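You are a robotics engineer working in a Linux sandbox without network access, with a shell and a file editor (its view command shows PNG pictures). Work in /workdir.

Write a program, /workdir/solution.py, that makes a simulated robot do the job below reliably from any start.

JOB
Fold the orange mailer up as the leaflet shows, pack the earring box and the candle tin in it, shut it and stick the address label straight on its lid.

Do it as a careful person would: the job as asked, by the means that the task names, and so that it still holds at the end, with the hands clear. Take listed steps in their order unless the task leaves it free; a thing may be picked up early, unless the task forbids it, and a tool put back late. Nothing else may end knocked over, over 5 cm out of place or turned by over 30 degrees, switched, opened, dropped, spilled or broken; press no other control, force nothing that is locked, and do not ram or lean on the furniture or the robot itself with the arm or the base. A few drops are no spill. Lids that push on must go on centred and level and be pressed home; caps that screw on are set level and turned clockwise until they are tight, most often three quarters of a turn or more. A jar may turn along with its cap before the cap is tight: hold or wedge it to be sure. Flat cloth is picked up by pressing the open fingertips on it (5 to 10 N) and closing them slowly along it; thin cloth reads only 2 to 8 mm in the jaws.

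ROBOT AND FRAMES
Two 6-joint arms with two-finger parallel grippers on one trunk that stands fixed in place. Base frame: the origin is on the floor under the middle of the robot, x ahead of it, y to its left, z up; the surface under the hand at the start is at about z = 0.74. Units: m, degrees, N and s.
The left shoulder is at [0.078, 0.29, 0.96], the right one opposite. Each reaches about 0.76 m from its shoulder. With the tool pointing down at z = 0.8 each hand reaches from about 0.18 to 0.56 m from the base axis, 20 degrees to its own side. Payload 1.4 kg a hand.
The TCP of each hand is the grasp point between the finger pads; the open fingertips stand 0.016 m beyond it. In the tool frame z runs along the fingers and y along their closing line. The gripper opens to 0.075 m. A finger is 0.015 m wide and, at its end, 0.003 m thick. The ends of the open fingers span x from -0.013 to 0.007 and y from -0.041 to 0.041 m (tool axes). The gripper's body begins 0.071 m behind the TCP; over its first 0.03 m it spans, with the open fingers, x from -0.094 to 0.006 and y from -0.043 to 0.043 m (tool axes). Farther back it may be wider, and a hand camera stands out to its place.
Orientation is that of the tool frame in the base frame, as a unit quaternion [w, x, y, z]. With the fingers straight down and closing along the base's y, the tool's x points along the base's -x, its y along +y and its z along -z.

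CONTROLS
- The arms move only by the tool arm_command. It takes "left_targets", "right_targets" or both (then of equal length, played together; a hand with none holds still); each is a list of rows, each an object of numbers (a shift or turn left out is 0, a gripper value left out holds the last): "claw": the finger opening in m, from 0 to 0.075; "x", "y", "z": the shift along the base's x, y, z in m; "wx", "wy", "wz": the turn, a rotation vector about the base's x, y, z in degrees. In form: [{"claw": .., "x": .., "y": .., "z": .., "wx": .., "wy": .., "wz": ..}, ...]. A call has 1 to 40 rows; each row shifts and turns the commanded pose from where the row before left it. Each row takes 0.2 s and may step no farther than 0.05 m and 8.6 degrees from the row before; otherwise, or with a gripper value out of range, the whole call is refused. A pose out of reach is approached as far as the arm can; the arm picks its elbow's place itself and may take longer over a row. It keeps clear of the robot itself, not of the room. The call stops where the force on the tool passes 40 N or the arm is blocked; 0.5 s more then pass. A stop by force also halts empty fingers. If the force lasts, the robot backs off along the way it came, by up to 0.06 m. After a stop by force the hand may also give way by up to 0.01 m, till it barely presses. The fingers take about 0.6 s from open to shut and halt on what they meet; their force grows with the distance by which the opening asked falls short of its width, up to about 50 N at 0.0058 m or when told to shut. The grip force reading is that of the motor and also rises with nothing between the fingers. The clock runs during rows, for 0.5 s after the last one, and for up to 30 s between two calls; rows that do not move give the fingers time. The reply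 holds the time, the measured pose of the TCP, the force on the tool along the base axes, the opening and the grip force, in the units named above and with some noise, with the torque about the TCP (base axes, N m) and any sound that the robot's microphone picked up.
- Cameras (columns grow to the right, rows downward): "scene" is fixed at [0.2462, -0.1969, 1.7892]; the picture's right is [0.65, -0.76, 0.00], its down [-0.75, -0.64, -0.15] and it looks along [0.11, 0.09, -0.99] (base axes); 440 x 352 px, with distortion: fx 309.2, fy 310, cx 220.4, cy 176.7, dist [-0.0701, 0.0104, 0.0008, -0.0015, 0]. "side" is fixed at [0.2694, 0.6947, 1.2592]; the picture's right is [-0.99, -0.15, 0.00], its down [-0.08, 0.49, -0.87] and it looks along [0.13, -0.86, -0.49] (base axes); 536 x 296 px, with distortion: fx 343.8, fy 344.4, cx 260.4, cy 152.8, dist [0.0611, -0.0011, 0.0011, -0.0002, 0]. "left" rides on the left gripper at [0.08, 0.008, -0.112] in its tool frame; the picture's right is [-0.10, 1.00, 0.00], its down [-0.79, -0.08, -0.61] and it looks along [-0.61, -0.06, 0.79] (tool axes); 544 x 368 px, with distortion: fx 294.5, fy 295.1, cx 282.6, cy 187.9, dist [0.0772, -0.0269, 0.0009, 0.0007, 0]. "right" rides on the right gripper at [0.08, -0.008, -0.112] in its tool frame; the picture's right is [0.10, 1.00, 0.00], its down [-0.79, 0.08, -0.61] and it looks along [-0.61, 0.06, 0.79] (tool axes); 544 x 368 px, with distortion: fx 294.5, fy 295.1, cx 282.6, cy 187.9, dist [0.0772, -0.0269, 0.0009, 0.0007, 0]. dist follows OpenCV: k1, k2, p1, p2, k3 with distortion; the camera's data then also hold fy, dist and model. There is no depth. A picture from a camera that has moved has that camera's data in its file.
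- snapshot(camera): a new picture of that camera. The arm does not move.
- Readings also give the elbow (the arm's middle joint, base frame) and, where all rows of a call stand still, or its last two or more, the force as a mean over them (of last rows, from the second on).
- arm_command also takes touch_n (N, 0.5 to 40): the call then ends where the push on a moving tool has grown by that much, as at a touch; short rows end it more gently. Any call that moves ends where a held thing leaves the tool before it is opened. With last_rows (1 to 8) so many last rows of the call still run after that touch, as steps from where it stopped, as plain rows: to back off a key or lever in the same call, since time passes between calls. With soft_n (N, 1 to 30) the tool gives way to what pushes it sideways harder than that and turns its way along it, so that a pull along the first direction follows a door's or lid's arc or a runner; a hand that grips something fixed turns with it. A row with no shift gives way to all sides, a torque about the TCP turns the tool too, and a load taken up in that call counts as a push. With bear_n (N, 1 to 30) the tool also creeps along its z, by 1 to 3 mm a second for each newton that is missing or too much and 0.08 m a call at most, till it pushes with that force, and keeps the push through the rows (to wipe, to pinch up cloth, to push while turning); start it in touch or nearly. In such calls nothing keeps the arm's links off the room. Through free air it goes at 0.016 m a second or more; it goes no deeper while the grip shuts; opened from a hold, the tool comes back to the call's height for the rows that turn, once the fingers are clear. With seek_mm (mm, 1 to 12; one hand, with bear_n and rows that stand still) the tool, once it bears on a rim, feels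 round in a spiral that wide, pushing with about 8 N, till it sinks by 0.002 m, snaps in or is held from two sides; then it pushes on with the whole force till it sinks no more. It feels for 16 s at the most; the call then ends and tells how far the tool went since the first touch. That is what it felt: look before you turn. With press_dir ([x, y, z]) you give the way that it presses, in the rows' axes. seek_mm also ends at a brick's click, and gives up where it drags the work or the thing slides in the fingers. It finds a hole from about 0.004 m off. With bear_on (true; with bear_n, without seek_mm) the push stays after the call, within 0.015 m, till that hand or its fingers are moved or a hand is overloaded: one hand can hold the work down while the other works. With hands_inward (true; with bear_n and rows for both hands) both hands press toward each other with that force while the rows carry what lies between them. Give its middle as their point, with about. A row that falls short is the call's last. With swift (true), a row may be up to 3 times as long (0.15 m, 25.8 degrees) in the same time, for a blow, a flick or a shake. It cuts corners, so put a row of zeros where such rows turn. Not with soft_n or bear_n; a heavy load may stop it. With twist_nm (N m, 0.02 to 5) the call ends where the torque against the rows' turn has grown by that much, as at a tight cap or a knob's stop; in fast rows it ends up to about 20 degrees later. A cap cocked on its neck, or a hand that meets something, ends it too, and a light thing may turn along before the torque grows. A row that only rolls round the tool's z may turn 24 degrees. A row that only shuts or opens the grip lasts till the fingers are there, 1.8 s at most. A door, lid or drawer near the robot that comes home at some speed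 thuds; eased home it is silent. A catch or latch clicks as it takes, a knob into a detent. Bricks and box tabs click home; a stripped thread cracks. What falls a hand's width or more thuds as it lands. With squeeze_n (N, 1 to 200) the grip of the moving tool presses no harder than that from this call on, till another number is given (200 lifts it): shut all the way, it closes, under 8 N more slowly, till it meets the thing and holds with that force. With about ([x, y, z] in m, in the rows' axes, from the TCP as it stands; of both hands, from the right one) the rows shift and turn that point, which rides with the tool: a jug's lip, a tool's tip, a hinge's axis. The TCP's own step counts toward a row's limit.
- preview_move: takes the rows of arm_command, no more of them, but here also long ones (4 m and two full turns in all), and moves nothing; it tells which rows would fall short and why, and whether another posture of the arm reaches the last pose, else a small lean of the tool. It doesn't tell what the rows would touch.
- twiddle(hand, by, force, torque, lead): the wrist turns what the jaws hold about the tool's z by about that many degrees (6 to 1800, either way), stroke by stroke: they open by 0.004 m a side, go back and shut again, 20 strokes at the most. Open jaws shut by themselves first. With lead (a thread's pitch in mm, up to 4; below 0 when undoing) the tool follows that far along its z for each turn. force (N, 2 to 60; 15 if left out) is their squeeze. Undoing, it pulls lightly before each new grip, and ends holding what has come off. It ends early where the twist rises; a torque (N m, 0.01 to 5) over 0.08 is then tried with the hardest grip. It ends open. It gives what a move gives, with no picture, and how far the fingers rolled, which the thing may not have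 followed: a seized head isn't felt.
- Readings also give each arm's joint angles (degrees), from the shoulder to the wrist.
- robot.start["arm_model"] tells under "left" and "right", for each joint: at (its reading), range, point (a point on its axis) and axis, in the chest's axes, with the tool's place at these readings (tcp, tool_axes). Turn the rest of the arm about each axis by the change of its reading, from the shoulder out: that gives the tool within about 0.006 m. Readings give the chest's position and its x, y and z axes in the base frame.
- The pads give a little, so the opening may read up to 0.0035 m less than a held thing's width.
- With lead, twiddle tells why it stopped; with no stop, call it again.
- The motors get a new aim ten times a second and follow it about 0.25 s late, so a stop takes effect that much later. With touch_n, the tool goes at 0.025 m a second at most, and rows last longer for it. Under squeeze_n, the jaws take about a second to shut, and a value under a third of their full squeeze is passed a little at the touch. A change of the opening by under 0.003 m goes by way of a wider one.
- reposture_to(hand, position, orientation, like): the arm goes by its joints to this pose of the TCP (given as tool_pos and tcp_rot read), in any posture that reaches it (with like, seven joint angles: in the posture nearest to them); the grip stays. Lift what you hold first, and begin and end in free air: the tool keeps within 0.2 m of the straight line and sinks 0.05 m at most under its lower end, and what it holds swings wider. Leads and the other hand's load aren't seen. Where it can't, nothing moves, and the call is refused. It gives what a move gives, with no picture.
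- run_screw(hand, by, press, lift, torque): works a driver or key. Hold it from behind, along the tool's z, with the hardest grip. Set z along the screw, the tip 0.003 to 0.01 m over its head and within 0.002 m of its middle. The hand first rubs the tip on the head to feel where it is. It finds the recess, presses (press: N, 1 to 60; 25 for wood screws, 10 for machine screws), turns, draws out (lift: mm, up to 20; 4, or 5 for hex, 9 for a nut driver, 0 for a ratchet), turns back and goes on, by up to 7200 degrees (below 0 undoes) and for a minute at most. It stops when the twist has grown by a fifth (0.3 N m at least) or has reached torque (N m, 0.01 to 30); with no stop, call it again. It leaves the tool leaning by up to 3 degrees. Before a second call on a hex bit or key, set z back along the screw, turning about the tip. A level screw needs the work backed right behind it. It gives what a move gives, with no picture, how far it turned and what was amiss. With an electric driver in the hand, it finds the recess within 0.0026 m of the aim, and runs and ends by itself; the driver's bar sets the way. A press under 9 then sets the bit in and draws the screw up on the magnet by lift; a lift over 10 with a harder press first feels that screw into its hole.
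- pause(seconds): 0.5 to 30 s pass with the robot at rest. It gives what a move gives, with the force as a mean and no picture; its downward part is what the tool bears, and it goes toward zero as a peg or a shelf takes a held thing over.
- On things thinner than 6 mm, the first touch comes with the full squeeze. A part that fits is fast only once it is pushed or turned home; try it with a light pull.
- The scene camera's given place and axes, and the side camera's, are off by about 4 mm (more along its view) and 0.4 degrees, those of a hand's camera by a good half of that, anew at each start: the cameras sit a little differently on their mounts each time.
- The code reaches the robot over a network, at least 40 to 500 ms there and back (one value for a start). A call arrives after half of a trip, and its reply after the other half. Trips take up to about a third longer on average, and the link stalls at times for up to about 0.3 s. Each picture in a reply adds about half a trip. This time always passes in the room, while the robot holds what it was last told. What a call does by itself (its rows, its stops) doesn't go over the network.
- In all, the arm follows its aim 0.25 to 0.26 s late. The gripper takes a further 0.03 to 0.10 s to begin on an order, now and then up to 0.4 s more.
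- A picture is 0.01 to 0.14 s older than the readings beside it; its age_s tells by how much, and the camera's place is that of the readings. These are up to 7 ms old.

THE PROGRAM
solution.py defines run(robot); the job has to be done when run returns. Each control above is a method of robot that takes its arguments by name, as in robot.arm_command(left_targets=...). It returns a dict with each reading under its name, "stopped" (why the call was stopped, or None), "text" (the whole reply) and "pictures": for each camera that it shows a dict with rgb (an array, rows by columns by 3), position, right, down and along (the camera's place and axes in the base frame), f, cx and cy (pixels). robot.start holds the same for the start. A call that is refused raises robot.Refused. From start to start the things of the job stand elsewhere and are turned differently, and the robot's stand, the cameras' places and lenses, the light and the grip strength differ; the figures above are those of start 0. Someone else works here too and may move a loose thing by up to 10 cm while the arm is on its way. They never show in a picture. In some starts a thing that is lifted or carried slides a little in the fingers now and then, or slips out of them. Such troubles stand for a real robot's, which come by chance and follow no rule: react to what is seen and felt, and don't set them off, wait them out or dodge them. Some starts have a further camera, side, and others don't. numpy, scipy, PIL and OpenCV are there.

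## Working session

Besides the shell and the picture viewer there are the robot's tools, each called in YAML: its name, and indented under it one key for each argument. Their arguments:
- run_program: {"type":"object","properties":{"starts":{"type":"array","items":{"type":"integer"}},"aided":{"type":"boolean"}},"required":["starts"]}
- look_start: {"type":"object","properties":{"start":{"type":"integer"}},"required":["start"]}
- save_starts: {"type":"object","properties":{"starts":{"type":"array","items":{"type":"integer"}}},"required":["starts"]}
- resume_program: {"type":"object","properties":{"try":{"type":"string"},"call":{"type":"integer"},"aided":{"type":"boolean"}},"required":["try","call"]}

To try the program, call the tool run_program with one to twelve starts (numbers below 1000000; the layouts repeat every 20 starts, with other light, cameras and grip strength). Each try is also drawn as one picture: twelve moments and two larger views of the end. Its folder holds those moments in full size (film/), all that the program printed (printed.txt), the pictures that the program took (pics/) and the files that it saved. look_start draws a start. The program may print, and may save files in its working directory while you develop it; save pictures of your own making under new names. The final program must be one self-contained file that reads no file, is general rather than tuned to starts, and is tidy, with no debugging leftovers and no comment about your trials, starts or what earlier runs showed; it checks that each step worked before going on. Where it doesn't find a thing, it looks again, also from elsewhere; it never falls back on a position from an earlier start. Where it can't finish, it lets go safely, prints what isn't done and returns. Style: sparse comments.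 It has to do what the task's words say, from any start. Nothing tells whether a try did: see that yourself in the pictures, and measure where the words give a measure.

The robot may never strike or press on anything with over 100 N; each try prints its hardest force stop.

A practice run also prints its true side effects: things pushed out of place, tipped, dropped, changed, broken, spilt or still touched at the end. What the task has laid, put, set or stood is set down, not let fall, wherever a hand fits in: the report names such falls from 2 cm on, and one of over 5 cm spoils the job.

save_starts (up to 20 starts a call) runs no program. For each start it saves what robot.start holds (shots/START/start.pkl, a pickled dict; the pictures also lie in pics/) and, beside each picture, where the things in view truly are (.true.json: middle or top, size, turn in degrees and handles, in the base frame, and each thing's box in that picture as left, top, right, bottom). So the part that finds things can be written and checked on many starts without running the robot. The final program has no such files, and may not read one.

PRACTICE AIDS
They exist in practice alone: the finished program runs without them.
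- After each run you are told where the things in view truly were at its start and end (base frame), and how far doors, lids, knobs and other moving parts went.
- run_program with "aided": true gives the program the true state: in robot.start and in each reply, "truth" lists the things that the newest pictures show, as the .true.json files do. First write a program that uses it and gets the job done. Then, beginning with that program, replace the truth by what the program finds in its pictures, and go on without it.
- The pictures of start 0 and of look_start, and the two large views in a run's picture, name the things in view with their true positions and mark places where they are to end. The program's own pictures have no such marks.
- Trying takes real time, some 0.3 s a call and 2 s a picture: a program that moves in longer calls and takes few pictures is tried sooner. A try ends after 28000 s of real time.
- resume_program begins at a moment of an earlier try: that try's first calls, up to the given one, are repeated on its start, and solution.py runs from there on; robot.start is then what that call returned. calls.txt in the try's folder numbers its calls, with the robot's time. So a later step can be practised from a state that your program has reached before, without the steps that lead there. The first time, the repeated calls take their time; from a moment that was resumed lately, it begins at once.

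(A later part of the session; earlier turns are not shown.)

```bash
cd /workdir; ls dev runs | head -120
```

```text
dev:
__pycache__
card.py
coll.py
core.py
d1.py
d17.pkl
d2.py
d3.py
d4.py
d5.py
dry.py
kin.py
lab.py
lab2.py
lab3.py
lg.py
m.py
p037.py
stages.py
t1.py
t2.py
t3.py
t4.py
t5.py
t6.py
t7.py
t8.py
t9.py
tools.py

runs:
002_start2
003_start17
004_start17
005_start17
006_start17
007_start17
008_start17
009_start17
010_start17
011_start17
012_start17
012_start3
013_start17
014_start17
015_start17
016_start17
017_start17
018_start17
019_start17
020_start17
021_start17
022_start17
023_start17
024_start17
025_start17
026_start17
027_start17
028_start17
029_start17
030_start17
031_start17
032_start17
033_start17
034_start17
035_start17
036_start17
037_start17
038_start17
039_start17
040_start17
041_start17
042_start17
043_start17
044_start17
045_start17
046_start17
047_start17
```

```bash
cd /workdir; cat solution.py; echo ------; cat dev/stages.py
```

```text
import sys; sys.path.insert(0,'/workdir/dev')
from stages import *
def run(robot):
    L=Lab(robot,'047',249); config(-42,24)
    try:
        L.track('side','scene')
        hold=pinch_lid(L,1); L.track('side','right'); wing(L,1,hold); L.track('side','right'); flap(L,1,hold); let_lid(L,1,hold); L.track('side','left')
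        if L.dry(): L.assume={'flap':80,'wing+':90}
        pinch_front(L,-1); press(L,-1); wing(L,-1); let_go(L,-1)
        if L.dry(): L.assume={'flap':80,'wing+':90,'wing-':90}
        L.go(right=((170,-80,130),tilt(0,0,0),2,0)); L.track('side','left'); close(L,-1); L.see('side','left')
    finally: L.save()
------
from lab3 import *
H=tilt(-90,28,0); HOLD=(-50,-51.5,17)
def config(x,pitch):
    global H,HOLD
    H=tilt(-90,pitch,0); HOLD=(x,-51.5,17)
def pinch_front(L,s,**k):
    """the other hand takes the front wall"""
    f=L.ang('front wall'); y=-51.5-36/np.tan(np.radians(f))
    goes(L,s,other=((HOLD[0]-85*H[0,2]*0.7,y,85),H,46,0),**k)
    both(L,s,other=[((HOLD[0],y+2,30),N,N,N,N,100),((HOLD[0],y+4,16),N,N,N,N,60)],settle=True)
    both(L,s,other=[((HOLD[0],-52.5,16),N,0)],hold=3,tag='pinch')
def slide(L,s,cx,cy,yaw):
    c0=L.o[:2].copy(); y0=np.degrees(np.arctan2(L.M[1,0],L.M[0,0])); P=[]; h='left' if s>0 else 'right'
    for t in (0.25,0.5,0.75,1):
        L.setup(*(c0+t*(np.array([cx,cy])-c0)),y0+t*(yaw-y0)); P.append(L.way(h,mir([((HOLD[0],-52.5,17.5),H,0,0,N,100)],s)[0]))
    L.move({h:P})
def press(L,s,F=14): both(L,s,other=[(HOLD,H,0,0,(0,0,-F),60)])
def ears(L,s):
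    def back(e,F):
        x,y=polar(35,-e)+polar(7,90-e); k=(-15,45,90,125,155)
        R=lean(np.interp(e,k,(0,-20,-40,-55,-60)),np.interp(e,k,(42,42,35,30,25)),np.interp(e,k,(0,-15,-20,-25,-30)))
        return ((80+x,51.5+y,12),R,2,0,(*polar(F,-90-e),0),80)
    def front(e,F):
        x,y=polar(35,e)+polar(7,e-90)
        return ((80+x,-51.5+y,12),lean(-60,30,np.interp(e,(0,90,155),(-15,-5,0))),2,0,(*polar(F,90+e),0),80)
    goes(L,s,work=((150,80,30),lean(0,42,0),2,0))
    both(L,s,work=[((135,74,14),N,N,N,N,100),back(-15,0)],settle='right' if s>0 else 'left')
    for es in ((10,45),(70,90),(110,125),(140,155)): both(L,s,work=[back(e,3.2) for e in es],tag=es[-1])
    L.pause(3)
    both(L,s,work=[back(120,0),back(80,0),back(55,0),((140,0,35),N,N,N,N,150),((155,-75,35),lean(-60,30,-15)),((125,-75,14),),front(-15,0)],tag='rest')
    for es in ((10,45),(70,90),(110,125),(140,155)): both(L,s,work=[front(e,3.2) for e in es],tag=es[-1])
    L.pause(3)
    both(L,s,work=[front(120,0),front(80,0),front(55,0),((145,-15,35),N,N,N,N,150)],tag='rest')
def lid_up(L,s):
    R=tilt(0,0,40)
    both(L,s,work=[((160,20,60),R,2,0,N,150),((160,120,90),),((108,118,90),N,N,N,N,100),((108,75,100),),((108,56,100),N,N,N,(0,-1,0),60)],tag='lid')
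    L.pause(2)
    both(L,s,work=[((108,80,100),N,N,N,N,60),((165,80,95),N,N,N,N,150)],tag='off')
def roll(L,s,y=-5):
    U=tilt(0,0,24); B=tilt(0,30,15)
    goes(L,s,work=((216,-30,30),U,2,1))
    both(L,s,other=[(HOLD,H,0,0,N,100),((HOLD[0],-51.5,44),N,0,N,N,60)],work=[((216,-30,12),N,2,1,N,60),((216,-30,3),U)],tag='raised')
    both(L,s,work=[((204,-30,2),N,N,N,(-3,0,0),50)],tag='under')
    def chord(f,Ln,Fa,Ft,R=U,v=50):
        x,z=polar(Ln,f); fx,fz=polar(-Fa,f)+polar(Ft,f+90)
        return ((83.2+x,-30,z-12),R,2,1,(fx,0,fz),v)
    both(L,s,other=[(HOLD,N,0,N,N,60),(N,N,0,N,(0,0,-14),60)],work=[chord(10,120,4,1),chord(14,119,4.5,1.5)],tag='down')
    def push(a,b,F,claw,r=40,R=B,y=y):
        p,n=flap_pt(a,b/2,b/2,r,y,3); return (p,R,claw,1,n*F,60)
    both(L,s,work=[chord(25,118,4,2),chord(38,117,3,2.4)],tag='38')
    both(L,s,work=[push(50,20,2.5,2,R=tilt(0,15,22),y=-20),push(70,20,2.5,20)],tag='70')
    both(L,s,work=[push(80,22,3,40),push(90,26,3.5,56)],tag='90')
    both(L,s,work=[push(90,65,4,56)],tag='90,65')
    both(L,s,work=[push(90,95,4,56)],tag='90,95')
    both(L,s,work=[push(90,115,3,56,42)],tag='90,115')
    both(L,s,work=[((43,y,30),tilt(0,30,10),50,1,(0,0,-3),50)],tag='down')
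    for c,z in ((38,24),(26,22),(16,22),(7,22)):
        both(L,s,work=[((81-c/2,y,z),tilt(0,30,c/6),c,0,(-1,0,-c/12),50)],hold=1,tag='sq%d'%c)
U=tilt(0,0,24); B=tilt(0,30,15)
def chord(f,Ln,Fa,Ft,R=U,v=50,dz=-12):
    x,z=polar(Ln,f); fx,fz=polar(-Fa,f)+polar(Ft,f+90)
    return ((83.2+x,-30,z+dz),R,2,1,(fx,0,fz),v)
def push(a,b,F,claw,r=40,R=B,y=-5,v=60):
    p,n=flap_pt(a,b/2,b/2,r,y,3); return (p,R,claw,1,n*F,v)
def lift_flap(L,s):
    goes(L,s,work=((216,-30,30),U,2,1))
    both(L,s,other=[(HOLD,H,0,0,N,100),((HOLD[0],-51.5,44),N,0,N,N,60)],work=[((216,-30,12),N,2,1,N,60),((216,-30,3),U)],tag='raised')
    both(L,s,work=[((204,-30,2),N,N,N,(-3,0,0),50)],tag='under')
    both(L,s,other=[(HOLD,N,0,N,N,60),(N,N,0,N,(0,0,-14),60)],work=[chord(10,120,4,1),chord(14,119,4.5,1.5)],tag='down')
    both(L,s,work=[chord(25,118,4,2),chord(38,117,3,2.4)],tag='38')
    both(L,s,work=[push(50,20,2.5,2,R=tilt(0,15,22),y=-20),push(70,20,2.5,2)],tag='70')
    both(L,s,work=[push(50,10,0,2,R=tilt(0,15,22),v=150),push(25,0,0,2,R=tilt(0,0,30),v=150),((215,-5,50),tilt(0,0,40),N,N,N,150)],tag='off')
def lid_up2(L,s):
    R=tilt(0,0,40)
    both(L,s,work=[((205,90,80),R,2,0,N,150),((160,125,90),),((108,118,90),N,N,N,N,100),((108,75,100),),((108,56,100),N,N,N,(0,-1,0),60)],tag='lid')
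    L.pause(2)
    both(L,s,work=[((108,80,100),N,N,N,N,60),((165,85,95),N,N,N,N,150),((215,70,70),),((215,-5,50),)],tag='off')
def roll_over(L,s,y=-5):
    both(L,s,work=[push(25,0,0,2,R=tilt(0,0,30),v=150),push(50,10,1,2,R=tilt(0,15,22),v=100),push(70,20,2.5,20)],tag='70')
    both(L,s,work=[push(80,22,3,40),push(90,26,3.5,56)],tag='90')
    both(L,s,work=[push(90,65,4,56)],tag='90,65')
    both(L,s,work=[push(90,95,4,56)],tag='90,95')
    both(L,s,work=[push(90,115,3,56,42)],tag='90,115')
    both(L,s,work=[((43,y,30),tilt(0,30,10),50,1,(0,0,-3),50)],tag='down')
    both(L,s,work=[((62,y,26),tilt(0,30,6),38,0,(-1,0,-3),50),((68,y,26),tilt(0,30,4),26,0,(-1,0,-2),50)],hold=1,tag='sq26')
    G=tilt(0,30,1)
    both(L,s,work=[((72,y,32),G,16,0,(0,0,-1),30),((78,y,38),G,12,0,N,30)],hold=1,tag='sq12')
    both(L,s,work=[((79,y,38),G,0,0,N,50)],hold=5,tag='sq',squeeze_n=16)
    for z in (28,20,12): both(L,s,work=[((79,y,z),G,0,0,(0,0,-12),30)],tag='slide')
    both(L,s,work=[((79,y,18),G,0,0,N,30)],squeeze_n=200)
    both(L,s,work=[((79,y,18),G,30)],hold=2,tag='open')
    both(L,s,work=[((80,y-30,90),N,N,N,N,120)],tag='up')
def let_go(L,s):
    both(L,s,other=[(HOLD,H,0,0,N,60),((HOLD[0],-55,17),N,30)],hold=2)
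    both(L,s,other=[((HOLD[0]-70*H[0,2],-58,85),N,N,N,N,120)],tag='off')
def seat(L,s):
    R=tilt(-45,0,0)
    both(L,s,work=[((79,0,80),R,4,0,N,120),((79,0,66),N,N,N,N,60)],settle='right' if s>0 else 'left')
    both(L,s,work=[((79,0,60),N,N,N,N,25),(N,N,N,N,(0,0,-12),40)],tag='12')
    both(L,s,work=[(N,N,N,N,(0,0,-22),40)],hold=2,tag='22')
    both(L,s,work=[((79,0,62),N,N,N,N,80),((85,-10,95),N,N,N,N,120)],tag='off')
def pack(L,name,x,az):
    t=L.known[name]; c=L.M.T@(np.array(t['centre'])-L.o)*1000; R=tilt(az,25,0); up=-R[:,2]/-R[2,2]
    c[2]=4; w=70 if 'tin' in name else 64
    L.go(left=(c+70*up,R,w,0)); L.mv(left=[(c+25*up,N,N,N,N,120)],settle=True); L.mv(left=[(c,N,N,N,N,50)],tag='at')
    L.mv(left=[(c,N,0)],hold=5,tag='grip',squeeze_n=20)
    Rp=tilt(0,25,0); op=L.arms['left'].opening*1000 if not L.dry() else 45
    L.mv(left=[(c+[0,0,100],N,0,N,N,150),((-200,-15,95),Rp),((x,-15,95),),((x,3,70),),((x,4,28),N,N,N,N,120)],settle=True,carrying=True,tag='over')
    L.mv(left=[((x,5,7),N,N,N,(0,0,-2),40)],tag='down'); L.mv(left=[((x,5,7),N,op+7)],hold=3,tag='open')
    L.mv(left=[((x,0,65),N,N,N,N,120),((x,-25,100),)],tag='up',squeeze_n=200); print(L.see('left').get(name))
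def pinch_lid(L,s):
    """the other hand takes the lid through its flat wing"""
    A=L.angles(); G=tilt(90,-50,0); d=-G[:,2]; y=51.5+122/np.tan(np.radians(A['back']+A['lid']/2)); p=np.array([-42,y,120])
    goes(L,s,other=(p+95*d,G,40,0)); both(L,s,other=[(p+30*d,N,N,N,N,120),(p,N,N,N,N,60)],settle=True)
    both(L,s,other=[(p,N,0)],hold=3,tag='pinch'); both(L,s,other=[((-42,53,120),N,0,N,N,50)],tag='upright')
    return (-42,53,120),G
def flap(L,s,hold):
    def w(e,F):
        y,z=polar(40,90+e)+polar(6,e); k=(-20,45,90,125,155); f=polar(F,180+e)
        R=lean(np.interp(e,k,(-70,-70,-70,-60,-60)),np.interp(e,k,(60,55,45,45,45)),np.interp(e,k,(5,0,-5,-25,-38)))
        return ((25,53+y,158+z),R,2,0,(0,*f),80),(hold[0],hold[1],0,0,(0,*(-f*[1,0])),80)
    goes(L,s,work=((110,85,240),w(-20,0)[0][1],2,0)); both(L,s,work=[w(-20,0)[0]],settle='right' if s>0 else 'left')
    for es in ((5,25),(45,70),(90,110),(125,140)):
        P=[w(e,5.5) for e in es]; both(L,s,work=[p[0] for p in P],other=[p[1] for p in P],tag=es[-1])
    L.pause(15); print(L.state())
    P=[w(e,0) for e in (130,100,70)]; both(L,s,work=[p[0] for p in P]+[((120,0,200),N,N,N,N,150)],other=[p[1] for p in P],tag='rest')
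def let_lid(L,s,hold):
    both(L,s,other=[(hold[0],hold[1],30)],hold=2); both(L,s,other=[(hold[0]-100*hold[1][:,2],N,N,N,N,120)],tag='off')
def wing(L,s,hold=None):
    y0=51.5+115/np.tan(np.radians(L.ang('back wall')))
    def w(e,F):
        d=np.clip(e+18,0,62); r=np.interp(e,(44,80),(28,40)); off=7.5+(49-r)*np.tan(np.radians(np.clip(d-e,0,18)))
        x,y=polar(r,-e)+polar(off-np.interp(e,(62,120),(0,4)),90-e); R=lean(-d,*polar(55,-d))
        return ((72+x,y0+y-F/5*(not hold)*np.interp(e,(0,45,90,135),(10,8,0,-6)),np.interp(e,(44,80),(104,107))),R,2,0,(*polar(F,-90-e),0),80)
    goes(L,s,work=((140,y0+35,125),lean(0,55,0),2,0))
    both(L,s,work=[w(-22,0)],settle='right' if s>0 else 'left')
    for es in ((0,20),(35,50),(65,80),(95,110),(125,140),(150,160)): both(L,s,work=[w(e,np.interp(e,(60,110),(4.8,3.8))) for e in es],other=hold and [(*hold,0,0,(*polar(np.interp(e,(60,110),(4.8,3.8)),90-e),0),80) for e in es],tag=es[-1])
    L.pause(10); print(L.state())
    both(L,s,work=[w(130,0),w(100,0),w(70,0),((135,-25,130),N,N,N,N,150)],other=hold and [(*hold,0,0,N,80)],tag='rest')
def close(L,s):
    hinge=np.array([51.5,1.5])+polar(57.8,L.ang('back wall')); R0=tilt(90,30,0)
    def v(th,b,w,F,rho,speed=60):
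        y,z=hinge+polar(100-b,90+th)+polar(1.5,th)
        return ((15,y,z),turn((rho,0,0))@R0,w,-1,(0,*F),speed)
    th0=L.ang('back wall')+L.ang('lid')-90
    p=v(th0,10,26,(0,0),0); goes(L,s,work=(np.array(p[0])+[15,8,35],*p[1:4]))
    both(L,s,work=[(np.array(p[0])+[0,5,14],N,N,N,N,80)],settle='right' if s>0 else 'left',tag='over')
    both(L,s,work=[(np.array(p[0])+[0,2,0],N,N,N,(0,0,-2),40),v(th0,16,26,(0,-5),0)],tag='in')
    both(L,s,work=[v(0,20,26,(-3,-9),0)],tag=0)
    for th,F,rho in ((12,(-2,-9),0),(25,(-1,-7),0),(40,(0,-5),10),(52,(0,-4),22),(60,(0,-3.7),30),(68,(0,-3.5),36)):
        both(L,s,work=[v(th,26,26,F,rho)],tag=th)
    both(L,s,work=[v(70,26,50,(0,-4),25)],hold=1,tag='open')
    both(L,s,work=[v(80,26,56,(0,-5),5)],tag=80); both(L,s,work=[v(88,26,56,(0,-6),-10)],tag=88)
    both(L,s,work=[v(91,26,56,(0,-10),-15)],tag=91); L.pause(10); print(L.state())
    both(L,s,work=[v(88,26,56,(0,0),-15),((15,-25,120),N,N,N,N,60)],tag='off')
```

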